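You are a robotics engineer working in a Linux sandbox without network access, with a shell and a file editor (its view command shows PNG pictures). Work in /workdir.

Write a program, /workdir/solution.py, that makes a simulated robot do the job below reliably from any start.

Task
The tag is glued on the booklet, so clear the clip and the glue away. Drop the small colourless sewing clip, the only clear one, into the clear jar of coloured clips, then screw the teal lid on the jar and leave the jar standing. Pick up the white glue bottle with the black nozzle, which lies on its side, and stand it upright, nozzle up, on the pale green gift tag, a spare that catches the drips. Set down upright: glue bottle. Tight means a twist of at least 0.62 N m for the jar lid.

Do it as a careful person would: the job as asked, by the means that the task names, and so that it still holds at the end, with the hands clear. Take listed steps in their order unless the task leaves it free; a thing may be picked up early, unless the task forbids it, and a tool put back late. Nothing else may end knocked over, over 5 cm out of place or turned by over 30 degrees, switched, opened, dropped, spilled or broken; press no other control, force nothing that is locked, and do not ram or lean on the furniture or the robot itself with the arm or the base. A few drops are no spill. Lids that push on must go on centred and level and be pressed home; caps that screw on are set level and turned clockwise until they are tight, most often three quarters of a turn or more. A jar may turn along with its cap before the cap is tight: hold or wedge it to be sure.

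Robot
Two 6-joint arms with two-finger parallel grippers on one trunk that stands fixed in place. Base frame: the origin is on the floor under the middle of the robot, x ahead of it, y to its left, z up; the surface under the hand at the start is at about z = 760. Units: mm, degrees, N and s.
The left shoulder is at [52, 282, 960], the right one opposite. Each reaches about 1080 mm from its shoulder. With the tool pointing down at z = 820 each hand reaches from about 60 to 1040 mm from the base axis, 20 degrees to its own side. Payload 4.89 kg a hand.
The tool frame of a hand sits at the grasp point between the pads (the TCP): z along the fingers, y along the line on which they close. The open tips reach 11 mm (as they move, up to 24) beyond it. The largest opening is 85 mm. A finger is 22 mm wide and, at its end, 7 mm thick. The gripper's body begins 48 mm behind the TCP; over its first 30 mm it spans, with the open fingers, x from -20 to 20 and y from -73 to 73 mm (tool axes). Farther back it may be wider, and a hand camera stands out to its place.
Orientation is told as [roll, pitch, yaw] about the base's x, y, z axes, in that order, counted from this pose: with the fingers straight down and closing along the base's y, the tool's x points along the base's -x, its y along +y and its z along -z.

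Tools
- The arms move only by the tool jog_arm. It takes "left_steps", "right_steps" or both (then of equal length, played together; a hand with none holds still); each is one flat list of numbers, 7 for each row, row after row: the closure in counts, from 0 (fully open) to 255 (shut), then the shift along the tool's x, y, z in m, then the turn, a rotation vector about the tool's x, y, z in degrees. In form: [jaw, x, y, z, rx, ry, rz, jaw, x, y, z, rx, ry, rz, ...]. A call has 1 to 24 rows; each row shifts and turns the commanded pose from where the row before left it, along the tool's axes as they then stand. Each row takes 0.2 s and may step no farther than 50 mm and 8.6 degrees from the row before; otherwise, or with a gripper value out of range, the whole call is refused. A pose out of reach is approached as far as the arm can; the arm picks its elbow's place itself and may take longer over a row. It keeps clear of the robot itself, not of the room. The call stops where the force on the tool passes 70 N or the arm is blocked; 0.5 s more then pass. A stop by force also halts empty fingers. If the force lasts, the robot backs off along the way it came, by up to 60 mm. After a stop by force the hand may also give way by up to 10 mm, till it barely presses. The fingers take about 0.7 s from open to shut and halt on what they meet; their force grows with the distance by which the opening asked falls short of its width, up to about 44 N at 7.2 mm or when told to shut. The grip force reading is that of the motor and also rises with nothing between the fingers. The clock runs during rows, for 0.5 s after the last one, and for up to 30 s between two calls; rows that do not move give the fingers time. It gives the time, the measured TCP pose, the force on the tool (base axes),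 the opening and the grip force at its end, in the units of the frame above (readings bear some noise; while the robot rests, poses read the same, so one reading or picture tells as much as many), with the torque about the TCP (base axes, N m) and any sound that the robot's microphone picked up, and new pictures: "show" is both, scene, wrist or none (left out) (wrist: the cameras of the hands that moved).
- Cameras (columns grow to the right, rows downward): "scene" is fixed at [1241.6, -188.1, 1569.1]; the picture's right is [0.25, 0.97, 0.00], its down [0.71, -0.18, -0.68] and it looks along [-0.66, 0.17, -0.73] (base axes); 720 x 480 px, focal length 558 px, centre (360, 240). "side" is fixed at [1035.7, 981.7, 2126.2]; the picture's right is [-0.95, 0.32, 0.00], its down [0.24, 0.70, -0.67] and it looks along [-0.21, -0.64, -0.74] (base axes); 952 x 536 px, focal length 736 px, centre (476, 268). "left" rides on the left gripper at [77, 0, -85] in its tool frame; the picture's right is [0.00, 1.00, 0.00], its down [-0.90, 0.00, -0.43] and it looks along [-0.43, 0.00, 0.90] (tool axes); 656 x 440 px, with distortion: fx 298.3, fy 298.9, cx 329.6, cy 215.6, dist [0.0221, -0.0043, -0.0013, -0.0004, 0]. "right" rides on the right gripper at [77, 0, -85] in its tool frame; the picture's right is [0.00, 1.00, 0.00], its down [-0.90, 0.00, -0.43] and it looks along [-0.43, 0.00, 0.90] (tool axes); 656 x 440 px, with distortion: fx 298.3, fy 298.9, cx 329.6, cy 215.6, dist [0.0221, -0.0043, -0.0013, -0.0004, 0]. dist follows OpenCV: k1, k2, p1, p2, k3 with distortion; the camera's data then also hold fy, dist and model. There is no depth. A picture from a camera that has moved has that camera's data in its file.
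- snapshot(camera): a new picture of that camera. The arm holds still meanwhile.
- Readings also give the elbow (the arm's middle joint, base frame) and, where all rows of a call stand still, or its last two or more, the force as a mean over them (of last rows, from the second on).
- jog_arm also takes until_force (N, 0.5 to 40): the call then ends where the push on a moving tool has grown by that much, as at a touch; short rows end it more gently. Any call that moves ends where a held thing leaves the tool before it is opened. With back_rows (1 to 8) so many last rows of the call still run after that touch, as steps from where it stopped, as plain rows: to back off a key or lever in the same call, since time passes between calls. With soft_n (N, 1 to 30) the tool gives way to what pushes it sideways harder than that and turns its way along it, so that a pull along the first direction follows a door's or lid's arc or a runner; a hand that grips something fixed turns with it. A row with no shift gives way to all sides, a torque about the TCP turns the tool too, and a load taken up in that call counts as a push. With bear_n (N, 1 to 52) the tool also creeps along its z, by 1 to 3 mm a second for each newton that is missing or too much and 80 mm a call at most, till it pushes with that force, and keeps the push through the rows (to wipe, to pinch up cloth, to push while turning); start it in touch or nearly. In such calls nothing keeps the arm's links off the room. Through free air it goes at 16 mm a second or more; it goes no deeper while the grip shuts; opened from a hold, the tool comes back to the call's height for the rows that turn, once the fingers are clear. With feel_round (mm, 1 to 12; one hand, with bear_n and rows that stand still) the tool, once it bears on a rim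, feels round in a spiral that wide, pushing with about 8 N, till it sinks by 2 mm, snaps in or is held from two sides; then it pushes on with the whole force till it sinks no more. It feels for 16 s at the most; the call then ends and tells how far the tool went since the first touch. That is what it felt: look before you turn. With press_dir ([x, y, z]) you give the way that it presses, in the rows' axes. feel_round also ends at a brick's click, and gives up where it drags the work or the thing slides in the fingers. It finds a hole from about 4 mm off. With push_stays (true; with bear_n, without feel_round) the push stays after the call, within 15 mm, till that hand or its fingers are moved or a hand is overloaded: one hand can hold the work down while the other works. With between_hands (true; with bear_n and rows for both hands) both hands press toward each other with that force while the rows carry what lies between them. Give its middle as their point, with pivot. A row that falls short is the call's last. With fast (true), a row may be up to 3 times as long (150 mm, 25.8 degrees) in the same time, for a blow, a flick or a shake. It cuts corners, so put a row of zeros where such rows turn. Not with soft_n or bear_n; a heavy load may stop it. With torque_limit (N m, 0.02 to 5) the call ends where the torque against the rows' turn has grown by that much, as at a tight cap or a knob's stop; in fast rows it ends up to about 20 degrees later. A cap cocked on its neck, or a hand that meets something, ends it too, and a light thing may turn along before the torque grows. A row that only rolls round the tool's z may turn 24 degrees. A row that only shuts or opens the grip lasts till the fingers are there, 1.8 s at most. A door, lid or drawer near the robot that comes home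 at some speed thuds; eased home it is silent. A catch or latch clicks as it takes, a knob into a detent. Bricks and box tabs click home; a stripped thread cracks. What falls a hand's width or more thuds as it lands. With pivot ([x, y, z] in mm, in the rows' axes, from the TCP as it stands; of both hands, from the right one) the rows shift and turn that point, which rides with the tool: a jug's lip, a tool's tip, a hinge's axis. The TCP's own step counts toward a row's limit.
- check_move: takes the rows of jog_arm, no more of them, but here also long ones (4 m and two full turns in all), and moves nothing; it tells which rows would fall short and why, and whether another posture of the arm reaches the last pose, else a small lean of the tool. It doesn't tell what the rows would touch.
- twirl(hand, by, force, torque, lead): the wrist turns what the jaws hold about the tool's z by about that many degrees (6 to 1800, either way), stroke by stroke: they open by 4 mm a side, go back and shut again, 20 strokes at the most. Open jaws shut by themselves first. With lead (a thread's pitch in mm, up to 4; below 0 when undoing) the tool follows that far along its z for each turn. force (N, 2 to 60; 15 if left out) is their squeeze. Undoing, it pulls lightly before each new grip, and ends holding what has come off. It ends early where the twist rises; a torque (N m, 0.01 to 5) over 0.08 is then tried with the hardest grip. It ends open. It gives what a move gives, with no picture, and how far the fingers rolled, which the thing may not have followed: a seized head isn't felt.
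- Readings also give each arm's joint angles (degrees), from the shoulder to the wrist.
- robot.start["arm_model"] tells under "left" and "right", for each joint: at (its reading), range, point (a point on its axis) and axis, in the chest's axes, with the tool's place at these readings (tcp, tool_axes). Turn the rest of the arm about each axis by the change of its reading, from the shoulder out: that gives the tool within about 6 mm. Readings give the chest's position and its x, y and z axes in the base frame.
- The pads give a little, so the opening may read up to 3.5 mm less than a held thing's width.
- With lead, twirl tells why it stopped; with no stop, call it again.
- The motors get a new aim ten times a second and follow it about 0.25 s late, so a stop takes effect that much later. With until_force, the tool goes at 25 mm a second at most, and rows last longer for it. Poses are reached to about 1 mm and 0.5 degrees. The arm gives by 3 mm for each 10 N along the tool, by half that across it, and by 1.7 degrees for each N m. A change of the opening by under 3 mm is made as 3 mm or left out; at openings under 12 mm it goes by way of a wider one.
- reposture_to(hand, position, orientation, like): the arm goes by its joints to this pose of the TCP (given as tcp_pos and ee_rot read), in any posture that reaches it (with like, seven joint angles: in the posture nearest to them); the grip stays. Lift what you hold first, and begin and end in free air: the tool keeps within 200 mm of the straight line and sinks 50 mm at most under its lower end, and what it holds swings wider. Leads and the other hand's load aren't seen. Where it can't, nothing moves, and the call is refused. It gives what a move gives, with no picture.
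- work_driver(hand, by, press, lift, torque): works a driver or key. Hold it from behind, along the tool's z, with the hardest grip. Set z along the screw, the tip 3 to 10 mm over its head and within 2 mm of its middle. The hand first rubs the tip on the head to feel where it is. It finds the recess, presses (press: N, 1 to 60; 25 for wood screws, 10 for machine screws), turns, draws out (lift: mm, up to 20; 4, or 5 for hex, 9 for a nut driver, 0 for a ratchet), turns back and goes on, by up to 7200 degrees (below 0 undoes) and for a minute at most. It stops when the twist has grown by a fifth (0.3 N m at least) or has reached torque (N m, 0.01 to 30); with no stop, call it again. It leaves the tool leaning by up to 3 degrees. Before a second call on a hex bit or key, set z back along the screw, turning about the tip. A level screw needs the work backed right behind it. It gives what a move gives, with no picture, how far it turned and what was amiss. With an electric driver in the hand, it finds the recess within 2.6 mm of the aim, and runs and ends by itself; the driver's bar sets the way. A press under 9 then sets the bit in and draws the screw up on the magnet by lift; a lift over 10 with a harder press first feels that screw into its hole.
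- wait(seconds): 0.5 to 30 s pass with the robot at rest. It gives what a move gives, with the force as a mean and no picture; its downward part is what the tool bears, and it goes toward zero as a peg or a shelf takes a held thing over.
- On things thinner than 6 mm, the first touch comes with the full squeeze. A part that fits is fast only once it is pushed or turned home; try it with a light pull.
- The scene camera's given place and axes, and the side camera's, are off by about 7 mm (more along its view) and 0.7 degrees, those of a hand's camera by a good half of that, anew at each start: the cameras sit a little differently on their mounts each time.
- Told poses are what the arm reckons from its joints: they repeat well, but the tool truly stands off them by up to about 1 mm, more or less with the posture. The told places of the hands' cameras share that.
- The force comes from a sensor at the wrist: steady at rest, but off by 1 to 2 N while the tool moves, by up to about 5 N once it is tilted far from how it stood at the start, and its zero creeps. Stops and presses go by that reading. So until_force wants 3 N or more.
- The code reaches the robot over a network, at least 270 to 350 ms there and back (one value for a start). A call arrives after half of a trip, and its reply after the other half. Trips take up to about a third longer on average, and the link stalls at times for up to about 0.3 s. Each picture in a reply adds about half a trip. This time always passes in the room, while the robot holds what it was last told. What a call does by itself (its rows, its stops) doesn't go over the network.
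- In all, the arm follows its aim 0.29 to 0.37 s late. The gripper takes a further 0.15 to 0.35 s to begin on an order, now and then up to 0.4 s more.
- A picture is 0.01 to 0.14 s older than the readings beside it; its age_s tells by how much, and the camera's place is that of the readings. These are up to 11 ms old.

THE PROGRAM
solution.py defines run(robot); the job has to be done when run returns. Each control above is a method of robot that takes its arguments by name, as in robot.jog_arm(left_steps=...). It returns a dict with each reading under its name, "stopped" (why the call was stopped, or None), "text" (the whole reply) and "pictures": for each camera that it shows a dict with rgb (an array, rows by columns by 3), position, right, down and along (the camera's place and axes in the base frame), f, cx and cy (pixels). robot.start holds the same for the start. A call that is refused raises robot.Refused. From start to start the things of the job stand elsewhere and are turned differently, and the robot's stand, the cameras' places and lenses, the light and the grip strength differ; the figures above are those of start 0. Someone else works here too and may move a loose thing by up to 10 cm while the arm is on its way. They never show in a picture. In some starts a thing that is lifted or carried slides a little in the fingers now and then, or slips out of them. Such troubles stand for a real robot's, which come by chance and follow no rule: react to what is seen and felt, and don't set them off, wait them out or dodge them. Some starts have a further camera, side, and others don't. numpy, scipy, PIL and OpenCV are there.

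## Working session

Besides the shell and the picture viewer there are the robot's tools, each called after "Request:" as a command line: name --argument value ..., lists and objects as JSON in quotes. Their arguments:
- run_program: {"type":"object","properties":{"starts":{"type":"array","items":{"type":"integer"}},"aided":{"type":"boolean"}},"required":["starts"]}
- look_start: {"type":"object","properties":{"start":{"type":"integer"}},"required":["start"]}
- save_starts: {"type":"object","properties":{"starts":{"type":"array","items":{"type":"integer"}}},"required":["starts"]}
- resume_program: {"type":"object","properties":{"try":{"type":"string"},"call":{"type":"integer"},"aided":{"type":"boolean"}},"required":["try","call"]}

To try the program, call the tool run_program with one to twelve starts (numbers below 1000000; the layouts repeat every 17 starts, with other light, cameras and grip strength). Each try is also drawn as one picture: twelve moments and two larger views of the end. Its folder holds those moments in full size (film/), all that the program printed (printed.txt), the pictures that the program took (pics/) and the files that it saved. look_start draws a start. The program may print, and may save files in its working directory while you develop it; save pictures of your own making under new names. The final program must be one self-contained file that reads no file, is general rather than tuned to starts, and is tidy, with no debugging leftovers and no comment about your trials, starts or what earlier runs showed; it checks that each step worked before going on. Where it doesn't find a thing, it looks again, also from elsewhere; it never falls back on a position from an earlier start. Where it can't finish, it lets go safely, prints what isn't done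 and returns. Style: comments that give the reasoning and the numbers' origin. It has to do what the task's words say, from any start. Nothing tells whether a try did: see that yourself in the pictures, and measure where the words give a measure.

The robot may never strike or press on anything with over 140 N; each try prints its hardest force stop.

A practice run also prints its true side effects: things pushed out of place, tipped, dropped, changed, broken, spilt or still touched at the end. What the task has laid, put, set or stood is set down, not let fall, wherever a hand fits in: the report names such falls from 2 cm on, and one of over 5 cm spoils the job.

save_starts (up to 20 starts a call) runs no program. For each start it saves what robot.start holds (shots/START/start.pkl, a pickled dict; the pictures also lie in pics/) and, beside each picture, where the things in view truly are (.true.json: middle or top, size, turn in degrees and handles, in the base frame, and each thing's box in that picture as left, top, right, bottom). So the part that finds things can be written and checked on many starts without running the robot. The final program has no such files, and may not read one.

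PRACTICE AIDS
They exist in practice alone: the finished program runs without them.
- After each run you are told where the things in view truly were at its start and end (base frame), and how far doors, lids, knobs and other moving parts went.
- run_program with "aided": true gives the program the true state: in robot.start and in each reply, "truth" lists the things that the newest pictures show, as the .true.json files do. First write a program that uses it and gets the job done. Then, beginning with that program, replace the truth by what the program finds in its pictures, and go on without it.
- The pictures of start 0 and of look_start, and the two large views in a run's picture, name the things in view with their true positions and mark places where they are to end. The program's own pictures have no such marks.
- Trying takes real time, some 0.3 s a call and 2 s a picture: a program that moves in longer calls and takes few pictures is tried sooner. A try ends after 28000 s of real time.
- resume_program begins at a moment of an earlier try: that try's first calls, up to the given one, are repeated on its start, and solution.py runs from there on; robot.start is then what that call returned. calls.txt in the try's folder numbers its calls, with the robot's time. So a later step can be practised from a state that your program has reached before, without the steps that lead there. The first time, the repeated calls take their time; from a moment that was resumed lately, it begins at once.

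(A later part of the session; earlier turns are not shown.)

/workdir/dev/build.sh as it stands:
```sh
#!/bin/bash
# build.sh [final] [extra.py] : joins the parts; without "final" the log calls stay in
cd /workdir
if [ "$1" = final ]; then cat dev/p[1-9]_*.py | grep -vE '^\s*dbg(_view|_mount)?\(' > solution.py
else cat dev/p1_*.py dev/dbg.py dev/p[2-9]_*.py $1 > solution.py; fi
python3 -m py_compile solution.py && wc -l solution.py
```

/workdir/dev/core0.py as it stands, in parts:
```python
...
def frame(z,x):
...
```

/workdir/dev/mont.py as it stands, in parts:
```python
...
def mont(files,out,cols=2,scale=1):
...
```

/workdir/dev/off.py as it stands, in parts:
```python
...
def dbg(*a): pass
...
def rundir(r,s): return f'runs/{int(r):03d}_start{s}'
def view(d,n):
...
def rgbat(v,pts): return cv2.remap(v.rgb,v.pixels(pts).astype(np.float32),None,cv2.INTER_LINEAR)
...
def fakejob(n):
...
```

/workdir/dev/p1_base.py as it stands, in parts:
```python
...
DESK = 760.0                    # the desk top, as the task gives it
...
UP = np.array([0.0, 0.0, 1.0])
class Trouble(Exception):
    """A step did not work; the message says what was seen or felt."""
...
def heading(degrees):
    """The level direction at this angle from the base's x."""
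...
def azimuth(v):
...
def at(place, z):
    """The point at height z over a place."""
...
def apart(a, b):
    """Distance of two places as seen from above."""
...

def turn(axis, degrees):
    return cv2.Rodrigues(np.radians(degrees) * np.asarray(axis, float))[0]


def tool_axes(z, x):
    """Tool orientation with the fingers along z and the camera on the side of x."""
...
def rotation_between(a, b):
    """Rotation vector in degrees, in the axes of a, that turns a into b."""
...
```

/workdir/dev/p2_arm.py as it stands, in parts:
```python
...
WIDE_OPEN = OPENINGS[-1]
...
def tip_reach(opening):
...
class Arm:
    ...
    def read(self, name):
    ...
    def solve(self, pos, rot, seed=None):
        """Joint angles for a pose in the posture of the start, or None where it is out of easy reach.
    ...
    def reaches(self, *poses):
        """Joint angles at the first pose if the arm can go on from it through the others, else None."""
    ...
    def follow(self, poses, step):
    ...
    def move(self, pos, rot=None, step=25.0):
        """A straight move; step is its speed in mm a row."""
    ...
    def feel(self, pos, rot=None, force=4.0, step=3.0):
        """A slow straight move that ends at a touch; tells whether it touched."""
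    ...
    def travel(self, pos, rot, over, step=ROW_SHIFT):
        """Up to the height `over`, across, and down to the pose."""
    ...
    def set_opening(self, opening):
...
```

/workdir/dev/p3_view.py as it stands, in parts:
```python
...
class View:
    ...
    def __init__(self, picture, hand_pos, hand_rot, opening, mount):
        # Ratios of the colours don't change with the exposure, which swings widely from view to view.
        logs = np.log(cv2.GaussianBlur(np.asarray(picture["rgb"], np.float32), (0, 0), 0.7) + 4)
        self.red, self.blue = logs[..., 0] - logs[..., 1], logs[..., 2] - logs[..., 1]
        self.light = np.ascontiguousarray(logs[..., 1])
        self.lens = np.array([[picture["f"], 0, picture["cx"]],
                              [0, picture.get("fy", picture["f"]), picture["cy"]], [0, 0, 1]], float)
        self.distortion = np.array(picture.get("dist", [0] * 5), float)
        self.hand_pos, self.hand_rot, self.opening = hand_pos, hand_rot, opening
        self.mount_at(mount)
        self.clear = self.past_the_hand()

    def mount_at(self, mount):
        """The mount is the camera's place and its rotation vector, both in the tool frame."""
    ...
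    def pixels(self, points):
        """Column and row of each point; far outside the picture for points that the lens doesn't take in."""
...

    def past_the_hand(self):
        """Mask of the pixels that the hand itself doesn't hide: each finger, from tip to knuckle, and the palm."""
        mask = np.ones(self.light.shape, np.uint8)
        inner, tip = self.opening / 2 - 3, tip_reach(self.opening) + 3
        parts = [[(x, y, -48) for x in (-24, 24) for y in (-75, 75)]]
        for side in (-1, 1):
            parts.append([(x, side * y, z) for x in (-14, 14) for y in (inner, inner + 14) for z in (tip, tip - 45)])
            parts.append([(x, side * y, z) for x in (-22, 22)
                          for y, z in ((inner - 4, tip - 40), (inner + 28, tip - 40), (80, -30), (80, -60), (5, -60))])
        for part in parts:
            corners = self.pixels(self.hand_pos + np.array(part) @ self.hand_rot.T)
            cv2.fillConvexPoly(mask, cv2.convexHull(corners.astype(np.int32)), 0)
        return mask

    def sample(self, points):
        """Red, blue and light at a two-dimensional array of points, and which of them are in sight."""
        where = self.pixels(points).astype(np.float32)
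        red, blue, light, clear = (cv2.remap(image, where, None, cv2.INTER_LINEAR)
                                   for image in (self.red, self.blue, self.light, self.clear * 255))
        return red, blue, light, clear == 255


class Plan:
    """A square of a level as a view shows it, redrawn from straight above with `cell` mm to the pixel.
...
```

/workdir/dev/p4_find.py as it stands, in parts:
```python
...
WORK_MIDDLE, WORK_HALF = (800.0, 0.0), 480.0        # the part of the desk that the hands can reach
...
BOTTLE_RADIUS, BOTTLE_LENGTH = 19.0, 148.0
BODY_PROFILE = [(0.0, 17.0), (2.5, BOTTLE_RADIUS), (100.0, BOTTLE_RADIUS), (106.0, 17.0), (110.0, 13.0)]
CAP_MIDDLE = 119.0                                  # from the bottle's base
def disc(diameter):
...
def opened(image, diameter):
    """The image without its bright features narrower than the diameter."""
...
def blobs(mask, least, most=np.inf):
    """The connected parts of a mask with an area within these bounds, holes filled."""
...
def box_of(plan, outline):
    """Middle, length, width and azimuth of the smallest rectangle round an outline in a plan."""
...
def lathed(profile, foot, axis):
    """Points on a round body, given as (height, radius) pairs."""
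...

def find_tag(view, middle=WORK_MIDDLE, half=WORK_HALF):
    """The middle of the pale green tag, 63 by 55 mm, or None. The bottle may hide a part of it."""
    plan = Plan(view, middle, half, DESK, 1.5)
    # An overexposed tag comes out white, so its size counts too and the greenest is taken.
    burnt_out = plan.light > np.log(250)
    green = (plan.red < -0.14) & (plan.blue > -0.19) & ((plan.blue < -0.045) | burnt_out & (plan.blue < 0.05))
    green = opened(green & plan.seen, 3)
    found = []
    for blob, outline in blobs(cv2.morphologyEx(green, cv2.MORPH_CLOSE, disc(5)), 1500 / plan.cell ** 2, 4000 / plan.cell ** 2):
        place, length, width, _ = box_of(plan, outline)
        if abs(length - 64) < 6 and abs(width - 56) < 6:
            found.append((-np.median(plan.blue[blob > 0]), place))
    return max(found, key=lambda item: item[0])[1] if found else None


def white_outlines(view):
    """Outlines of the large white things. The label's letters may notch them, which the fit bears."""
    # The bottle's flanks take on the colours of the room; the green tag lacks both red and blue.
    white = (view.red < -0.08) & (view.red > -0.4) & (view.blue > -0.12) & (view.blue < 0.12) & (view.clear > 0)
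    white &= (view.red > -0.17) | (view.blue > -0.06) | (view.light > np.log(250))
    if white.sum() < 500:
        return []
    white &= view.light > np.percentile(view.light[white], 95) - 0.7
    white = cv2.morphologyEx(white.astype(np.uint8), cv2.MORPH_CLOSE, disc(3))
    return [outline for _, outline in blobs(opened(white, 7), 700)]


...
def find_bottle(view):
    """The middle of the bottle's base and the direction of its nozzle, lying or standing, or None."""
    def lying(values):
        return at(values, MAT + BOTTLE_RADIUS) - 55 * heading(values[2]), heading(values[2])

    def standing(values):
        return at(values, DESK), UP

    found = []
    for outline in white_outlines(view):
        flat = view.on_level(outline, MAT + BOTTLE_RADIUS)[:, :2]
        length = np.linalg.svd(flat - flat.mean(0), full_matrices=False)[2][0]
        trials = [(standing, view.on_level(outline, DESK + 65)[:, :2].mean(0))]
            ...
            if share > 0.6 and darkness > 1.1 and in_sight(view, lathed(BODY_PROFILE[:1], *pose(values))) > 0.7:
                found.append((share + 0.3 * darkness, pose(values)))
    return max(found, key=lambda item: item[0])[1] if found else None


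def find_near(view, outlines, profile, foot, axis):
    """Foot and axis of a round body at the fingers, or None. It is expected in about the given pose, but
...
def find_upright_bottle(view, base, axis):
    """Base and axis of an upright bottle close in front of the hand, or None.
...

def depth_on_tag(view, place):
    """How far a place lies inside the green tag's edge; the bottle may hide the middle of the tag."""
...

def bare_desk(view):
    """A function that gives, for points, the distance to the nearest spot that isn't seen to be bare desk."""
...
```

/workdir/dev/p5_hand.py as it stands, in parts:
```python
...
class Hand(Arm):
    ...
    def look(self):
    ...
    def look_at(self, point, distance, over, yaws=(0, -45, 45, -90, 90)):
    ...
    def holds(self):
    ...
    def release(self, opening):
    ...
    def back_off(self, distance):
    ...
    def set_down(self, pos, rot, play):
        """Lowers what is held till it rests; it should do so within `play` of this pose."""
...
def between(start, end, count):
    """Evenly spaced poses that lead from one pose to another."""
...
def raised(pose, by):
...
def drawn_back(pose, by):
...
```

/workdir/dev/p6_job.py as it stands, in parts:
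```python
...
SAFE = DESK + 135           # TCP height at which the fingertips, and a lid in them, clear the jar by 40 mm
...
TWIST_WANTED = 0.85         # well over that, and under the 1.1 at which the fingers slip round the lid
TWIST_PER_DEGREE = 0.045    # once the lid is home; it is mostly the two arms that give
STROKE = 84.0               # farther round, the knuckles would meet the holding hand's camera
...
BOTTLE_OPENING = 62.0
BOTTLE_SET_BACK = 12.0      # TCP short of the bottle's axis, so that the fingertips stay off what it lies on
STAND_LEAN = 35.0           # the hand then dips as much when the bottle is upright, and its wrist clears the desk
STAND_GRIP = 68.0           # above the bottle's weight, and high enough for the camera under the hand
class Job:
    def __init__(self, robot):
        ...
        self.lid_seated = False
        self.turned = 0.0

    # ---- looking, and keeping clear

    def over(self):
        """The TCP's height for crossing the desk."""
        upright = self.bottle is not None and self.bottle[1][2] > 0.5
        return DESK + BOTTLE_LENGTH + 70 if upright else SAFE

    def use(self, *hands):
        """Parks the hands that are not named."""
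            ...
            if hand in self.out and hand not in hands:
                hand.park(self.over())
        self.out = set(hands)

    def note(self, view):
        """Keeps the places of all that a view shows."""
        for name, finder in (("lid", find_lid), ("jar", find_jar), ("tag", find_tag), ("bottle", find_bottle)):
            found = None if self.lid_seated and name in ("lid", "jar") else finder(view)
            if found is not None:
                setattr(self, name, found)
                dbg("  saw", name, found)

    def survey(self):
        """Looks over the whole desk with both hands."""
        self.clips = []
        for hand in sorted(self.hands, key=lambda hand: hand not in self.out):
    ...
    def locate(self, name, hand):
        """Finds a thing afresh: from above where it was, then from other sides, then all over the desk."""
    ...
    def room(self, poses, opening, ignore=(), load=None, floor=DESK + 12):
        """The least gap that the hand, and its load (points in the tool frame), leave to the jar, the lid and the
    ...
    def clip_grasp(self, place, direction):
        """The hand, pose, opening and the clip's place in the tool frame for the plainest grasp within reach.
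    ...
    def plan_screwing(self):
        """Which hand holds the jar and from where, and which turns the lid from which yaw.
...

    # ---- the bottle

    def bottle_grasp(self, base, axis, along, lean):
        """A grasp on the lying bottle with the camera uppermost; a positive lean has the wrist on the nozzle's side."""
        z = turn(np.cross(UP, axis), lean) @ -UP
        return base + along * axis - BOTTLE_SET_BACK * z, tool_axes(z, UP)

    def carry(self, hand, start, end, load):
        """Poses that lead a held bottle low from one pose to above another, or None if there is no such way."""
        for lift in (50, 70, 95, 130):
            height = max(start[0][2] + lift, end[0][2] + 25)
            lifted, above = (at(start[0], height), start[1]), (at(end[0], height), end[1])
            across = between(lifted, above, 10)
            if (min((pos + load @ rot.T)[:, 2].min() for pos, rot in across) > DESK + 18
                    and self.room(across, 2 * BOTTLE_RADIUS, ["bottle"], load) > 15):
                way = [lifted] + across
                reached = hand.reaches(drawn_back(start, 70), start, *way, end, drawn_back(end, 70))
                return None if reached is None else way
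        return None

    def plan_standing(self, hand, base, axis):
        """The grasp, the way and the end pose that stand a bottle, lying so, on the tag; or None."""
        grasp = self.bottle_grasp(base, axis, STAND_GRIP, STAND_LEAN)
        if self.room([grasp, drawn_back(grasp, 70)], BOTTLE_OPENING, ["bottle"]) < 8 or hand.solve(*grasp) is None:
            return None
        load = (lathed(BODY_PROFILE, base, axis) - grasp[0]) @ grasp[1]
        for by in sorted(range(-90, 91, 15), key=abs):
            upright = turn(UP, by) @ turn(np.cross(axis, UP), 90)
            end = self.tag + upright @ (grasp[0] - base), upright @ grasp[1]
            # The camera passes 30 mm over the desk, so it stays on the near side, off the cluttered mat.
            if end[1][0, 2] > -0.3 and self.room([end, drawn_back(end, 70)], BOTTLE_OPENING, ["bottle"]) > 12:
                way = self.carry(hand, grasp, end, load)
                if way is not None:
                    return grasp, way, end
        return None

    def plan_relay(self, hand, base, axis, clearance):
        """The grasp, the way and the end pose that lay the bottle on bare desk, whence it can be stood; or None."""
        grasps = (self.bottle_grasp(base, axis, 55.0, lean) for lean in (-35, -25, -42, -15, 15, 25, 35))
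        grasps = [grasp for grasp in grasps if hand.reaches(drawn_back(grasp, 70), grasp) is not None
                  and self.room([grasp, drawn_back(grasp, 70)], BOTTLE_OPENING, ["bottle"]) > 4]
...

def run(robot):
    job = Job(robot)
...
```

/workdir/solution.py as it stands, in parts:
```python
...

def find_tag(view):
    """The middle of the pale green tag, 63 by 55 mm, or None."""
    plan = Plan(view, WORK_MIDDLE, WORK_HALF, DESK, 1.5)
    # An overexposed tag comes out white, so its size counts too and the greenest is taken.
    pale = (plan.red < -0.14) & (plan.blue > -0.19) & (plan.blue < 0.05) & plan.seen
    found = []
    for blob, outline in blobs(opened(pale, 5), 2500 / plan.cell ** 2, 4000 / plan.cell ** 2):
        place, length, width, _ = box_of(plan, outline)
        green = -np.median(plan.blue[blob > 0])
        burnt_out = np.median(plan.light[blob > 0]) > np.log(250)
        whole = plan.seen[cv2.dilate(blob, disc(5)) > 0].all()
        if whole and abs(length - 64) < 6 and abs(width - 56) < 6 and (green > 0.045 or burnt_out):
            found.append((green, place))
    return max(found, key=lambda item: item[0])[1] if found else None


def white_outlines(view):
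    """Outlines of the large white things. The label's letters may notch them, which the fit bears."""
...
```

```bash
cd /workdir && cat > dev/t21.py <<'EOF'
exec(open('/workdir/dev/off.py').read())
d=rundir(14,0); ims=[]
for n in (31,35,39,47):
    v=view(d,n); p=Plan(v,(676,-190),70,DESK,0.5)
    ims.append(rgbat(v,p.points))
    ims.append(np.dstack([np.clip(128+p.red*400,0,255)]*3).astype(np.uint8))
    ims.append(np.dstack([np.clip(128+p.blue*800,0,255)]*3).astype(np.uint8))
    print(n,[(p.red[y,x].round(2),p.blue[y,x].round(2)) for y,x in((140,140),(160,140),(100,140),(140,100),(140,180),(30,30))])
mont(ims,'view/a.png',6,0.9)
EOF
python3 dev/t21.py
```

```text
31 [(np.float32(-0.22), np.float32(-0.13)), (np.float32(-0.2), np.float32(-0.16)), (np.float32(-0.24), np.float32(-0.08)), (np.float32(-0.23), np.float32(-0.1)), (np.float32(-0.24), np.float32(-0.08)), (np.float32(0.0), np.float32(0.0))]
35 [(np.float32(-0.21), np.float32(-0.12)), (np.float32(-0.19), np.float32(-0.16)), (np.float32(-0.23), np.float32(-0.08)), (np.float32(-0.25), np.float32(-0.11)), (np.float32(-0.26), np.float32(-0.08)), (np.float32(0.0), np.float32(0.0))]
39 [(np.float32(-0.23), np.float32(-0.11)), (np.float32(-0.19), np.float32(-0.18)), (np.float32(-0.25), np.float32(-0.09)), (np.float32(-0.23), np.float32(-0.11)), (np.float32(-0.25), np.float32(-0.07)), (np.float32(0.0), np.float32(0.0))]
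47 [(np.float32(-0.23), np.float32(-0.1)), (np.float32(-0.18), np.float32(-0.16)), (np.float32(-0.23), np.float32(-0.09)), (np.float32(-0.23), np.float32(-0.1)), (np.float32(-0.24), np.float32(-0.07)), (np.float32(0.0), np.float32(0.0))]
```

View /workdir/view/a.png

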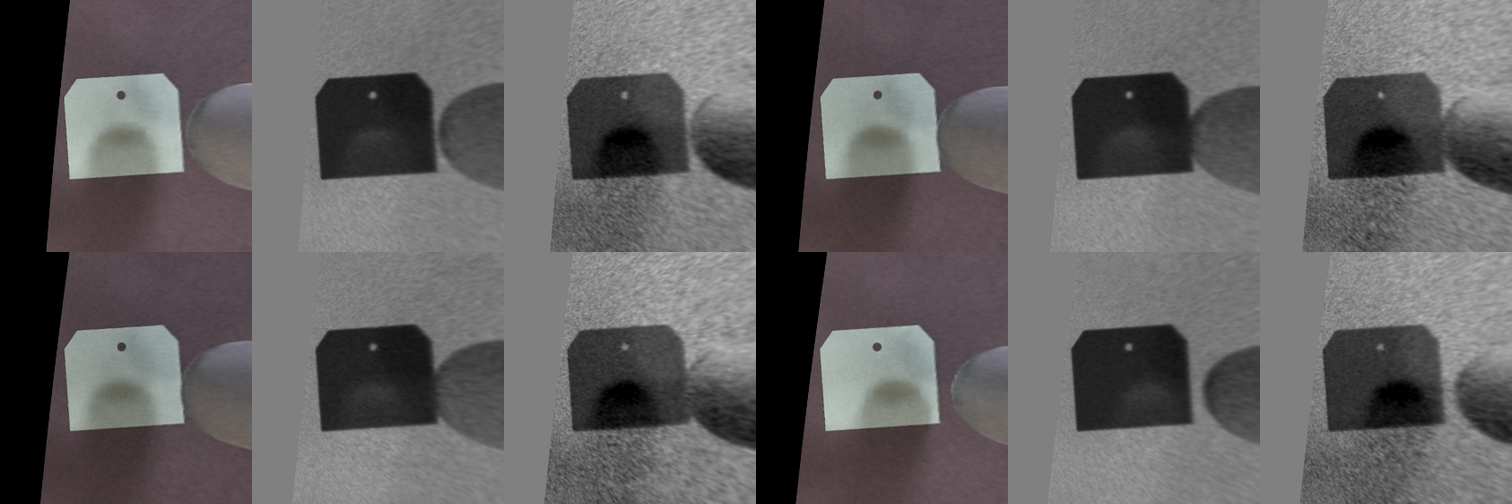

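```bash
cd /workdir && python3 - <<'EOF'
s=open('dev/p3_view.py').read()
a=s.index('    def past_the_hand(self):'); b=s.index('    def sample(self, points):')
s=s[:a]+'''    def hide(self, points):
        """Takes what a convex body hides off the mask of clear pixels."""
        cv2.fillConvexPoly(self.clear, cv2.convexHull(self.pixels(points).astype(np.int32)), 0)

    def hide_hand(self, opening):
        """Masks the palm and each finger, from tip to knuckle."""
        inner, tip = opening / 2 - 3, tip_reach(opening) + 3
        parts = [[(x, y, -48) for x in (-24, 24) for y in (-75, 75)]]
        for side in (-1, 1):
            parts.append([(x, side * y, z) for x in (-14, 14) for y in (inner, inner + 14) for z in (tip, tip - 45)])
            parts.append([(x, side * y, z) for x in (-22, 22)
                          for y, z in ((inner - 4, tip - 40), (inner + 28, tip - 40), (80, -30), (80, -60), (5, -60))])
        for part in parts:
            self.hide(self.hand_pos + np.array(part) @ self.hand_rot.T)

'''+s[b:]
s=s.replace('''        self.hand_pos, self.hand_rot, self.opening = hand_pos, hand_rot, opening
        self.mount_at(mount)
        self.clear = self.past_the_hand()
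''','''        self.hand_pos, self.hand_rot = hand_pos, hand_rot
        self.mount_at(mount)
        self.clear = np.ones(self.light.shape, np.uint8)
        self.hide_hand(opening)
''')
open('dev/p3_view.py','w').write(s)

s=open('dev/p4_find.py').read()
a=s.index('def find_tag('); b=s.index('def white_outlines(')
s=s[:a]+'''def find_tag(view):
    """The middle of the pale green tag, 63 by 55 mm, or None. A part of it may be hidden."""
    plan = Plan(view, WORK_MIDDLE, WORK_HALF, DESK, 1.5)
    # An overexposed tag comes out white, so its size counts too and the greenest is taken.
    burnt_out = plan.light > np.log(250)
    green = (plan.red < -0.14) & (plan.blue > -0.22) & ((plan.blue < -0.035) | burnt_out & (plan.blue < 0.05))
    green = opened(green & plan.seen, 3)
    hidden = cv2.morphologyEx(green, cv2.MORPH_CLOSE, disc(70 / plan.cell)) & ~plan.seen
    found = []
    for blob, outline in blobs(green | hidden, 2300 / plan.cell ** 2, 4000 / plan.cell ** 2):
        place, length, width, _ = box_of(plan, outline)
        if abs(length - 64) < 6 and abs(width - 56) < 6:
            found.append((-np.median(plan.blue[blob & green > 0]), place))
    return max(found, key=lambda item: item[0])[1] if found else None


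'''+s[b:]
a=s.index('def depth_on_tag('); b=s.index('def bare_desk(')
s=s[:a]+s[b:]
s=s.replace("share + 0.3 * darkness","share + darkness / 2")
s=s.replace('''def find_near(view,''','''def hide_bottle(view, base, axis):
    """Masks the bottle with 2 mm to spare; it mirrors the tag's green."""
    view.hide(lathed([(-1.0, BOTTLE_RADIUS + 2), (CAP_MIDDLE + 6, BOTTLE_RADIUS + 2)], base, axis))


def find_near(view,''')
open('dev/p4_find.py','w').write(s)

s=open('dev/p6_job.py').read()
s=s.replace('''    def over(self):
        """The TCP's height for crossing the desk."""
        upright = self.bottle is not None and self.bottle[1][2] > 0.5
        return DESK + BOTTLE_LENGTH + 70 if upright else SAFE

''','')
s=s.replace('self.over()','self.over')
s=s.replace('''        self.turned = 0.0

''','''        self.turned = 0.0
        self.over = SAFE                    # the TCP's height for crossing the desk

''',1)
a=s.index('    def note(self, view):'); b=s.index('    def survey(self):')
s=s[:a]+'''    def note(self, view):
        """Keeps the places of all that a view shows."""
        for name, finder in (("lid", find_lid), ("jar", find_jar), ("bottle", find_bottle), ("tag", find_tag)):
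            found = None if self.lid_seated and name in ("lid", "jar") else finder(view)
            if found is not None:
                setattr(self, name, found)
                dbg("  saw", name, found)
                if name == "bottle":
                    hide_bottle(view, *found)

'''+s[b:]
a=s.index('    # ---- the bottle'); b=s.index('def run(robot):')
s=s[:a]+'''    # ---- the bottle

    def bottle_grasp(self, base, axis, side, along=STAND_GRIP, lean=STAND_LEAN):
        """A grasp from one side of the bottle. A positive lean has the wrist towards the nozzle and the camera
        towards the base."""
        z = turn(np.cross(side, axis), lean) @ -side
        return base + along * axis - BOTTLE_SET_BACK * z, tool_axes(z, side)

    def fits(self, pose, gap):
        """Whether the open hand can come to this pose on the bottle, and leave it, with that much room."""
        return self.room([pose, drawn_back(pose, BOTTLE_STAND_OFF)], BOTTLE_OPENING, ["bottle"]) > gap

    def carry(self, hand, start, end, base, axis):
        """Poses that lead the bottle low from one pose of the hand to above another, or None if there are none."""
        load = (lathed(BODY_PROFILE, base, axis) - start[0]) @ start[1]
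        for lift in (25, 50, 95) if upright(axis) else (50, 70, 95, 130):
            height = max(start[0][2] + lift, end[0][2] + 25)
            lifted, above = (at(start[0], height), start[1]), (at(end[0], height), end[1])
            way = [lifted] + between(lifted, above, 10)
            if (min((pos + load @ rot.T)[:, 2].min() for pos, rot in way) > DESK + 18
                    and self.room(way, 2 * BOTTLE_RADIUS, ["bottle"], load) > 15):
                poses = drawn_back(start, BOTTLE_STAND_OFF), start, *way, end, drawn_back(end, BOTTLE_STAND_OFF)
                return None if hand.reaches(*poses) is None else way
        return None

    def plan_standing(self, base, axis):
        """The hand, grasp, way and end pose that stand the bottle on the tag, or None."""
        # The camera ends 30 mm over the desk, so the hand comes from the near side, off the cluttered mat.
        sides = [-heading(yaw) for yaw in sorted(range(-105, 106, 15), key=abs)]
        ends = [self.bottle_grasp(self.tag, UP, side) for side in sides]
        for hand, side in itertools.product((self.right, self.left), sides if upright(axis) else [UP]):
            grasp = self.bottle_grasp(base, axis, side)
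            if hand.solve(*grasp) is None or not self.fits(grasp, 8):
                continue
            turns = [np.linalg.norm(rotation_between(grasp[1], end[1])) for end in ends]
            for end in (ends[k] for k in np.argsort(turns) if turns[k] < 125):
                way = self.carry(hand, grasp, end, base, axis) if self.fits(end, 12) else None
                if way is not None:
                    return hand, grasp, way, end
        return None

    def plan_relay(self, base, axis, clearance):
        """The hand, grasp, way and end pose that lay the bottle on bare desk, whence it can be stood; or None."""
        grasps = [self.bottle_grasp(base, axis, UP, 55.0, lean) for lean in (-35, -25, -42, -15, 15, 25, 35)]
        spots = [(np.array([x, y, DESK + BOTTLE_RADIUS]), by) for x in range(560, 801, 30) for y in range(-420, 301, 30)
                 for by in range(-90, 91, 30)]
        spots.sort(key=lambda spot: apart(spot[0], base) + apart(spot[0], self.tag) / 2 + 1.5 * abs(spot[1]))
        for hand in (self.right, self.left):
            usable = [grasp for grasp in grasps
                      if hand.reaches(drawn_back(grasp, BOTTLE_STAND_OFF), grasp) is not None and self.fits(grasp, 4)]
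            for grasp, (middle, by) in itertools.product(usable[:2], spots):
                swung = turn(UP, by)
                new_axis = swung @ axis
                new_base = middle - 70 * new_axis
                end = new_base + swung @ (grasp[0] - base), swung @ grasp[1]
                # The open fingers need 42 mm to either side of the axis.
                if (clearance(new_base + np.arange(0, BOTTLE_LENGTH, 12)[:, None] * new_axis).min() > 48
                        and self.fits(end, 15)):
                    way = self.carry(hand, grasp, end, base, axis)
                    if way is not None and self.plan_standing(new_base, new_axis) is not None:
                        return hand, grasp, way, end
        return None

    def confirm_bottle(self, hand):
        base, axis = self.bottle
        view = hand.look()
        found = (find_upright_bottle(view, base, axis) if upright(axis)
                 else find_near(view, white_outlines(view), BODY_PROFILE, base, axis))
        dbg("confirm bottle", found, self.bottle)
        if found is None or apart(found[0], base) > 8:
            raise Trouble("the bottle is not where it should be")
        return view

    def pick_bottle(self, hand, grasp):
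        """Takes the bottle; returns its base and axis in the tool frame."""
        base, axis = self.bottle
        self.use(hand)
        hand.set_opening(WIDE_OPEN)
        hand.travel(*drawn_back(grasp, BOTTLE_STAND_OFF), self.over)
        self.confirm_bottle(hand)
        hand.set_opening(BOTTLE_OPENING)
        hand.move(*drawn_back(grasp, 50), step=15.0)
        if hand.feel(*grasp, force=5.0, step=5.0) and np.linalg.norm(hand.pos - grasp[0]) > 4:
            raise Trouble("the fingers met something beside the bottle")
        dbg("at grasp", hand.look() and 0)
        hand.grasp("bottle", 2 * BOTTLE_RADIUS - 5, 2 * BOTTLE_RADIUS + 3)
        return hand.rot.T @ (base - hand.pos), hand.rot.T @ axis

    def relay_bottle(self, hand, grasp, way, end):
        base, axis = self.pick_bottle(hand, grasp)
        hand.follow(way, 20.0)
        hand.set_down(*end, 12.0)
        self.bottle = hand.pos + hand.rot @ base, hand.rot @ axis
        hand.release(BOTTLE_OPENING)
        hand.back_off(BOTTLE_STAND_OFF)

    def raise_bottle(self, hand, grasp, way, end):
        """Stands the bottle on the tag; tells whether a look afterwards shows it there."""
        base, axis = self.pick_bottle(hand, grasp)
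        hand.follow(way, 15.0)
        view = hand.look()
        found = find_upright_bottle(view, hand.pos + hand.rot @ base, hand.rot @ axis) if hand.holds() else None
        if found is None:
            raise Trouble("the bottle does not show between the fingers")
        hide_bottle(view, *found)
        tag = find_tag(view)
        dbg("bottle in hand", found, tag, self.tag)
        # The hand makes up for what the bottle has tipped between the pads, as far as its camera clears the desk.
        base, across = hand.rot.T @ (found[0] - hand.pos), hand.rot[:, 1]
        rot = turn(across, np.degrees(np.arcsin(np.cross(found[1], UP) @ across))) @ hand.rot
        for place in (tag, self.tag):
            pose = None if place is None else (place - rot @ base, rot)
            if pose and self.room([pose], BOTTLE_OPENING, ["bottle"]) > 8 and hand.reaches(raised(pose, 25), pose) is not None:
                break
        else:
            raise Trouble("the bottle has tipped too far in the fingers")
        hand.set_down(*pose, 20.0)
        self.bottle = at(place, DESK), UP
        hand.release(BOTTLE_OPENING)
        hand.back_off(BOTTLE_STAND_OFF)
        view = hand.look()
        found = find_upright_bottle(view, *self.bottle)
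        dbg("standing", found)
        if found is None or found[1][2] < np.cos(np.radians(8)):
            return False
        hide_bottle(view, *found)
        tag = find_tag(view)
        dbg("tag", tag)
        return tag is not None and apart(tag, found[0]) < ON_TAG

    def stand_bottle(self):
        self.over = DESK + BOTTLE_LENGTH + 70       # from now on the bottle may be standing
        for _ in range(5):
            self.locate("tag", self.right)
            self.locate("bottle", self.right)
            base, axis = self.bottle
            if upright(axis) and apart(base, self.tag) < ON_TAG:
                return
            plan = self.plan_standing(base, axis)
            if plan is not None:
                if self.raise_bottle(*plan):
                    dbg("final", [self.right.look_at(self.tag + [0, y, 0], d, self.over, yaws) and 0 for y, d, yaws in ((0, 340, [0]), (0, 300, [90, 45]), (0, 300, [-90, -45]), (80, 340, [0]))])
                    return
                continue
            if not upright(axis):
                self.use(self.right)
                clearance = bare_desk(self.right.look_at(np.array([680.0, -150.0, DESK]), 420, self.over))
                plan = self.plan_relay(base, axis, clearance)
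            if plan is None:
                raise Trouble("there is no way to bring the bottle to the tag")
            self.relay_bottle(*plan)
        raise Trouble("the bottle does not come to stand on the tag")


'''+s[b:]
s=s.replace('''STAND_LEAN = 35.0 ''','''BOTTLE_STAND_OFF = 70.0     # the hand comes in and leaves along its fingers by this much
ON_TAG = 10.0               # off the tag's middle by no more, the whole foot is on it
STAND_LEAN = 35.0 ''')
s=s.replace("TWIST_PER_DEGREE = 0.045 ","TWIST_PER_DEGREE = 0.07  ")
open('dev/p6_job.py','w').write(s)
s=open('dev/p1_base.py').read()
s=s.replace('''def turn(axis, degrees):''','''def upright(axis):
    return axis[2] > 0.7


def turn(axis, degrees):''')
open('dev/p1_base.py','w').write(s)
EOF
cat > dev/t18.py <<'EOF'
exec(open('/workdir/dev/off.py').read())
d=rundir(14,0)
J,T=fakejob(0); g=J.bottle_grasp(np.zeros(3),heading(0),UP); b=g[1].T@-g[0]; a=g[1].T@heading(0)
for n in (31,35,39,43,47,51):
    v=view(d,n); t=time.time(); r=find_upright_bottle(v,v.hand_pos+v.hand_rot@b,v.hand_rot@a); hide_bottle(v,*r); print(r,find_tag(v),'%.2f'%(time.time()-t))
print(T['plain gift tag']['centre'],J.tag)
EOF
python3 dev/t18.py; cat dev/t14.py
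```

```text
(array([ 674.7 , -190.05,  784.7 ]), array([0., 0., 1.])) [ 675.87 -192.23  760.  ] 0.29
(array([ 675.85, -190.98,  784.44]), array([0., 0., 1.])) [ 675.81 -192.08  760.  ] 0.20
(array([ 676.72, -191.63,  784.78]), array([-0.  , -0.01,  1.  ])) [ 675.71 -192.01  760.  ] 0.21
(array([ 675.36, -191.18,  785.12]), array([-0.01, -0.02,  1.  ])) [ 675.8  -191.98  760.  ] 0.22
(array([ 677.38, -180.2 ,  784.16]), array([-0.01, -0.11,  0.99])) [ 675.75 -191.77  760.  ] 0.20
(array([ 675.82, -190.52,  785.74]), array([-0.  , -0.02,  1.  ])) [ 675.77 -191.53  760.  ] 0.20
[684.0, -191.0, 760.0] [ 675.   -191.33  760.  ]
exec(open('/workdir/dev/off.py').read())
for n in range(17):
    J,T=fakejob(n); t=time.time(); o=[n]
    c=T['sewing clip']; h,pose,op,held=J.clip_grasp(np.array(c['centre'],float),c['yaw']); o+=[h.side,held[0],op,'%.1f'%(time.time()-t)]; t=time.time()
    p=J.plan_screwing(); o+=['|',p[0].side,p[1],'%.1f'%(time.time()-t)]; t=time.time(); J.lid_seated=True
    fx=T['clip jar']['centre'][0]-750
    def clearance(P): return np.minimum.reduce([P[:,0]-520-fx,827+fx-P[:,0],np.hypot(*(P-J.jar)[:,:2].T)-35,np.hypot(*(P-J.tag)[:,:2].T)-40])
    s=J.plan_standing(J.right,*J.bottle); r=J.plan_relay(J.right,*J.bottle,clearance)
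    o+=['| tag',J.tag[:2].round(),s is not None]
    if r is not None:
        g,way,end=r; b=end[0]+end[1]@g[1].T@(J.bottle[0]-g[0]); a=end[1]@g[1].T@J.bottle[1]
        g2,way2,end2=J.plan_standing(J.right,b,a)
        o+=['lean %.0f'%np.degrees(np.arcsin(g[1][:,2]@J.bottle[1])),'lift %.0f'%(way[0][0][2]-g[0][2]),'to',b[:2].round(),'az %.0f'%azimuth(a),'stand az %.0f'%azimuth(end2[1][:,2]),'lift %.0f'%(way2[0][0][2]-g2[0][2]),J.right.solve(*end2).round()]
    print(*o,'%.1f'%(time.time()-t))
```

```bash
cd /workdir && cat > dev/t14.py <<'EOF'
exec(open('/workdir/dev/off.py').read())
for n in range(17):
    J,T=fakejob(n); t=time.time(); o=[n]
    c=T['sewing clip']; h,pose,op,held=J.clip_grasp(np.array(c['centre'],float),c['yaw']); o+=[h.side,held[0],op,'%.1f'%(time.time()-t)]; t=time.time()
    p=J.plan_screwing(); o+=['|',p[0].side,p[1],'%.1f'%(time.time()-t)]; t=time.time(); J.lid_seated=True
    fx=T['clip jar']['centre'][0]-750
    def clearance(P): return np.minimum.reduce([P[:,0]-520-fx,827+fx-P[:,0],np.hypot(*(P-J.jar)[:,:2].T)-35,np.hypot(*(P-J.tag)[:,:2].T)-40])
    s=J.plan_standing(*J.bottle); r=J.plan_relay(*J.bottle,clearance)
    o+=['| tag',J.tag[:2].round(),s is not None and s[0].side]
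    if r is not None:
        h,g,way,end=r; b=end[0]+end[1]@g[1].T@(J.bottle[0]-g[0]); a=end[1]@g[1].T@J.bottle[1]
        h2,g2,way2,end2=J.plan_standing(b,a)
        o+=[h.side,h2.side,'lean %.0f'%np.degrees(np.arcsin(g[1][:,2]@J.bottle[1])),'lift %.0f'%(way[0][0][2]-g[0][2]),'to',b[:2].round(),'az %.0f'%azimuth(a),'stand az %.0f'%azimuth(end2[1][:,2]),'lift %.0f'%(way2[0][0][2]-g2[0][2])]
    print(*o,'%.1f'%(time.time()-t))
EOF
python3 dev/t14.py; dev/build.sh
```

```text
0 left -0.0 22.0 0.0 | right 110.0 0.2 | tag [ 675. -191.] False right right lean 35 lift 50 to [ 765. -220.] az 86 stand az 90 lift 71 0.1
1 right -0.0 22.0 0.0 | right 110.0 0.2 | tag [557. -55.] False right right lean 35 lift 50 to [ 671. -178.] az 56 stand az 60 lift 71 0.1
2 left -0.0 22.0 0.0 | right 110.0 0.2 | tag [ 686. -360.] False right right lean 35 lift 50 to [ 671. -208.] az 56 stand az 60 lift 71 0.1
3 left -0.0 22.0 0.0 | right 115.0 0.7 | tag [ 595. -279.] False right left lean 35 lift 50 to [ 671. -148.] az 56 stand az 30 lift 71 0.2
4 left -0.0 22.0 0.0 | right 110.0 0.2 | tag [ 698. -333.] False right right lean 35 lift 50 to [ 671. -208.] az 56 stand az 60 lift 71 0.1
5 left -0.0 22.0 0.0 | right 115.0 0.2 | tag [ 639. -371.] False right right lean 35 lift 50 to [ 641. -148.] az 56 stand az 60 lift 71 0.1
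6 left -0.0 22.0 0.0 | right 110.0 0.2 | tag [609. -19.] False right right lean 35 lift 50 to [ 671. -238.] az 56 stand az 60 lift 71 0.1
7 right 6.0 22.0 0.0 | right 110.0 0.2 | tag [ 626. -325.] False right right lean 35 lift 50 to [ 671. -208.] az 56 stand az 60 lift 71 0.1
8 left -0.0 22.0 0.0 | right 115.0 0.2 | tag [ 638. -288.] False right right lean 35 lift 50 to [ 641. -178.] az 56 stand az 60 lift 71 0.1
9 left -0.0 22.0 0.0 | right 110.0 0.2 | tag [611. -11.] False right right lean 35 lift 50 to [ 671. -178.] az 56 stand az 60 lift 71 0.1
10 left -0.0 22.0 0.0 | right 115.0 0.7 | tag [609. -10.] False right left lean 35 lift 50 to [ 671. -148.] az 56 stand az 60 lift 71 0.2
11 left -0.0 22.0 0.0 | right 110.0 0.2 | tag [ 578. -300.] False right right lean 35 lift 50 to [ 671. -178.] az 56 stand az 60 lift 71 0.1
12 left -0.0 22.0 0.0 | right 110.0 0.2 | tag [ 588. -100.] False right right lean 35 lift 50 to [ 671. -178.] az 56 stand az 60 lift 71 0.1
13 left -0.0 22.0 0.0 | right 110.0 0.3 | tag [ 774. -271.] False right left lean 35 lift 50 to [ 731. -178.] az 56 stand az 0 lift 71 0.4
14 left -0.0 22.0 0.0 | right 110.0 0.2 | tag [599. -76.] False right right lean 35 lift 50 to [ 671. -178.] az 56 stand az 60 lift 71 0.1
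15 left -0.0 22.0 0.0 | right 110.0 0.4 | tag [ 738. -308.] False right left lean 35 lift 50 to [ 731. -178.] az 56 stand az 0 lift 71 0.6
16 left -0.0 22.0 0.0 | right 110.0 0.2 | tag [ 651. -314.] False right right lean 35 lift 50 to [ 671. -208.] az 56 stand az 60 lift 71 0.1
1442 solution.py
```

```bash
cd /workdir && python3 - <<'EOF'
s=open('dev/p6_job.py').read()
s=s.replace("def plan_standing(self, base, axis):","def plan_standing(self, hand, base, axis):")
s=s.replace("for hand, side in itertools.product((self.right, self.left), sides if upright(axis) else [UP]):","for side in sides if upright(axis) else [UP]:")
s=s.replace("        for hand in (self.right, self.left):\n            usable","        for next_hand, hand in itertools.product((self.right, self.left), repeat=2):\n            usable")
s=s.replace("self.plan_standing(new_base, new_axis)","self.plan_standing(next_hand, new_base, new_axis)")
s=s.replace("plan = self.plan_standing(base, axis)","plan = self.plan_standing(self.right, base, axis) or self.plan_standing(self.left, base, axis)")
open('dev/p6_job.py','w').write(s)
EOF
sed -i 's/J.plan_standing(\*J.bottle)/J.plan_standing(J.right,*J.bottle) or J.plan_standing(J.left,*J.bottle)/; s/J.plan_standing(b,a)/J.plan_standing(J.right,b,a)/' dev/t14.py; python3 dev/t14.py | cut -d'|' -f3; dev/build.sh
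```

```text
 tag [ 675. -191.] False right right lean 35 lift 50 to [ 765. -220.] az 86 stand az 90 lift 71 0.1
 tag [557. -55.] False right right lean 35 lift 50 to [ 671. -178.] az 56 stand az 60 lift 71 0.1
 tag [ 686. -360.] False right right lean 35 lift 50 to [ 671. -208.] az 56 stand az 60 lift 71 0.1
 tag [ 595. -279.] False right right lean 35 lift 50 to [ 671. -178.] az 56 stand az 60 lift 71 0.1
 tag [ 698. -333.] False right right lean 35 lift 50 to [ 671. -208.] az 56 stand az 60 lift 71 0.1
 tag [ 639. -371.] False right right lean 35 lift 50 to [ 641. -148.] az 56 stand az 60 lift 71 0.1
 tag [609. -19.] False right right lean 35 lift 50 to [ 671. -238.] az 56 stand az 60 lift 71 0.1
 tag [ 626. -325.] False right right lean 35 lift 50 to [ 671. -208.] az 56 stand az 60 lift 71 0.1
 tag [ 638. -288.] False right right lean 35 lift 50 to [ 641. -178.] az 56 stand az 60 lift 71 0.1
 tag [611. -11.] False right right lean 35 lift 50 to [ 671. -178.] az 56 stand az 60 lift 71 0.1
 tag [609. -10.] False right right lean 35 lift 50 to [ 641. -148.] az 56 stand az 60 lift 71 0.1
 tag [ 578. -300.] False right right lean 35 lift 50 to [ 671. -178.] az 56 stand az 60 lift 71 0.1
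 tag [ 588. -100.] False right right lean 35 lift 50 to [ 671. -178.] az 56 stand az 60 lift 71 0.1
 tag [ 774. -271.] False right right lean 35 lift 50 to [ 701. -208.] az 56 stand az 60 lift 71 0.2
 tag [599. -76.] False right right lean 35 lift 50 to [ 671. -178.] az 56 stand az 60 lift 71 0.1
 tag [ 738. -308.] False right right lean 35 lift 50 to [ 795. -220.] az 86 stand az 90 lift 71 0.3
 tag [ 651. -314.] False right right lean 35 lift 50 to [ 671. -208.] az 56 stand az 60 lift 71 0.1
1442 solution.py
```

Request:
run_program --starts '[0,1,2]'

```text
start 0: the program ran to its end; ended at 583 s after 311 calls; force stops 0; side effects: none; picture: runs/015_start0/film.png
truly, at the start (base frame, mm): sewing clip middle [915.0, 132.0, 765.0], turned -6.0 degrees; clip jar middle [750.0, 30.0, 793.0], turned -90.0 degrees; glue bottle middle [951.0, 14.0, 782.0], turned 146.0 degrees; plain gift tag middle [684.0, -191.0, 760.0], turned -86.0 degrees; tag end middle [657.0, -192.0, 760.0], turned to 0.0 degrees (shut 0.0, open 80.0); jar lid middle [750.0, 160.0, 766.0], turned -90.0 degrees
truly, at the end (base frame, mm): sewing clip middle [741.0, 32.0, 783.0], turned 26.0 degrees; clip jar middle [750.0, 30.0, 793.0], turned -89.0 degrees; glue bottle middle [676.0, -191.0, 835.0], turned 180.0 degrees; plain gift tag middle [684.0, -191.0, 760.0], turned -86.0 degrees; tag end middle [657.0, -192.0, 760.0], turned to 0.0 degrees (shut 0.0, open 80.0)
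truly, parts that move: tag end turns from 0 (shut) to 80 (open) degrees: 0 at the start, 0 to 0.2 on the way, 0 at the end; clip jaw turns from 0 (shut) to 32 (open) degrees: -0 at the start, -0 to -0 on the way, -0 at the end; clip jaw turns from 0 (shut) to 32 (open) degrees: -0 at the start, -0 to -0 on the way, -0 at the end; clip jaw turns from 0 (shut) to 32 (open) degrees: -0 at the start, -0 to -0 on the way, -0 at the end; clip jaw turns from 0 (shut) to 32 (open) degrees: -0 at the start, -0 to -0 on the way, -0 at the end; clip jaw turns from 0 (shut) to 32 (open) degrees: -0 at the start, -0 to -0 on the way, -0 at the end; clip jaw turns from 0 (shut) to 32 (open) degrees: -0 at the start, -0 to -0 on the way, -0 at the end; clip jaw turns from 0 (shut) to 32 (open) degrees: -0 at the start, -0 to -0 on the way, -0 at the end
Done.

start 1: the program ran to its end; ended at 968 s after 546 calls; force stops 0; side effects: none; picture: runs/015_start1/film.png
truly, at the start (base frame, mm): sewing clip middle [849.0, -7.0, 765.0], turned -61.0 degrees; clip jar middle [750.0, 30.0, 793.0], turned -90.0 degrees; glue bottle middle [951.0, 14.0, 782.0], turned 146.0 degrees; plain gift tag middle [566.0, -57.0, 760.0], turned -105.0 degrees; jar lid middle [750.0, 160.0, 766.0], turned -90.0 degrees; tag end middle [540.0, -50.0, 760.0], turned to 0.0 degrees (shut 0.0, open 80.0); sewing clip middle [750.0, 38.0, 779.0], turned 0.0 degrees; clip jaw middle [749.0, 26.0, 789.0], turned to -0.0 degrees (shut 0.0, open 32.0); sewing clip middle [752.0, 28.0, 789.0], turned -90.0 degrees; clip jaw middle [752.0, 35.0, 779.0], turned to -0.0 degrees (shut 0.0, open 32.0); clip jaw middle [737.0, 28.0, 769.0], turned to -0.0 degrees (shut 0.0, open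 32.0); sewing clip middle [750.0, 25.0, 779.0], turned 0.0 degrees; sewing clip middle [739.0, 30.0, 769.0], turned -90.0 degrees; clip jaw middle [752.0, 22.0, 779.0], turned to -0.0 degrees (shut 0.0, open 32.0)
truly, at the end (base frame, mm): sewing clip middle [742.0, 31.0, 786.0], turned 32.0 degrees; clip jar middle [751.0, 30.0, 793.0], turned -90.0 degrees; glue bottle middle [558.0, -53.0, 835.0], turned 150.0 degrees; plain gift tag middle [566.0, -57.0, 760.0], turned -105.0 degrees; tag end middle [540.0, -50.0, 760.0], turned to 0.0 degrees (shut 0.0, open 80.0)
truly, parts that move: tag end turns from 0 (shut) to 80 (open) degrees: 0 at the start, 0 to 0.1 on the way, 0 at the end; clip jaw turns from 0 (shut) to 32 (open) degrees: -0 at the start, -0 to -0 on the way, -0 at the end; clip jaw turns from 0 (shut) to 32 (open) degrees: -0 at the start, -0 to -0 on the way, -0 at the end; clip jaw turns from 0 (shut) to 32 (open) degrees: -0 at the start, -0 to -0 on the way, -0 at the end; clip jaw turns from 0 (shut) to 32 (open) degrees: -0 at the start, -0 to -0 on the way, -0 at the end; clip jaw turns from 0 (shut) to 32 (open) degrees: -0 at the start, -0 to -0 on the way, -0 at the end; tin lid turns from 0 (shut) to 115 (open) degrees: -0 at the start, -0 to -0 on the way, -0 at the end; clip jaw turns from 0 (shut) to 32 (open) degrees: 2 at the start, 2 to 2 on the way, 2 at the end
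Could not stand the glue bottle on the green tag: the tag is nowhere to be seen.
Could not stand the glue bottle on the green tag: the tag is nowhere to be seen.
Could not stand the glue bottle on the green tag: the tag is nowhere to be seen.
Could not stand the glue bottle on the green tag: the tag is nowhere to be seen.
Could not stand the glue bottle on the green tag: the tag is nowhere to be seen.
Could not stand the glue bottle on the green tag: the tag is nowhere to be seen.
Not done: stand the glue bottle on the green tag.

start 2: the program ran to its end; ended at 474 s after 260 calls; force stops 0; side effects: none; picture: runs/015_start2/film.png
truly, at the start (base frame, mm): sewing clip middle [860.0, 1.0, 765.0], turned -163.0 degrees; clip jar middle [750.0, 30.0, 793.0], turned -90.0 degrees; glue bottle middle [951.0, 14.0, 782.0], turned 146.0 degrees; plain gift tag middle [684.0, -351.0, 760.0], turned 14.0 degrees; tag end middle [690.0, -377.0, 760.0], turned to 0.0 degrees (shut 0.0, open 80.0); clip jaw middle [749.0, 26.0, 789.0], turned to -0.0 degrees (shut 0.0, open 32.0); sewing clip middle [752.0, 28.0, 789.0], turned -90.0 degrees; clip jaw middle [752.0, 22.0, 779.0], turned to -0.0 degrees (shut 0.0, open 32.0); sewing clip middle [750.0, 25.0, 779.0], turned 0.0 degrees; clip jaw middle [737.0, 28.0, 769.0], turned to -0.0 degrees (shut 0.0, open 32.0); clip jaw middle [752.0, 35.0, 779.0], turned to -0.0 degrees (shut 0.0, open 32.0); sewing clip middle [750.0, 38.0, 779.0], turned 0.0 degrees; clip jaw middle [751.0, 32.0, 769.0], turned to -0.0 degrees (shut 0.0, open 32.0); clip jaw middle [762.0, 28.0, 769.0], turned to -0.0 degrees (shut 0.0, open 32.0); sewing clip middle [764.0, 30.0, 769.0], turned -90.0 degrees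; jar lid middle [750.0, 160.0, 766.0], turned -90.0 degrees
truly, at the end (base frame, mm): sewing clip middle [732.0, 28.0, 778.0], turned -163.0 degrees; clip jar middle [750.0, 30.0, 793.0], turned -90.0 degrees; glue bottle middle [687.0, -359.0, 835.0], turned 150.0 degrees; plain gift tag middle [684.0, -351.0, 760.0], turned 14.0 degrees; tag end middle [690.0, -377.0, 760.0], turned to 0.0 degrees (shut 0.0, open 80.0)
truly, parts that move: tag end turns from 0 (shut) to 80 (open) degrees: 0 at the start, 0 to 0.2 on the way, 0 at the end; clip jaw turns from 0 (shut) to 32 (open) degrees: -0 at the start, -0 to -0 on the way, -0 at the end; clip jaw turns from 0 (shut) to 32 (open) degrees: -0 at the start, -0 to -0 on the way, -0 at the end; clip jaw turns from 0 (shut) to 32 (open) degrees: -0 at the start, -0 to -0 on the way, -0 at the end; clip jaw turns from 0 (shut) to 32 (open) degrees: -0 at the start, -0 to -0 on the way, -0 at the end; clip jaw turns from 0 (shut) to 32 (open) degrees: -0 at the start, -0 to -0 on the way, -0 at the end; clip jaw turns from 0 (shut) to 32 (open) degrees: -0 at the start, -0 to -0 on the way, -0 at the end; tin lid turns from 0 (shut) to 115 (open) degrees: -0 at the start, -0 to -0 on the way, -0 at the end
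Done.
```

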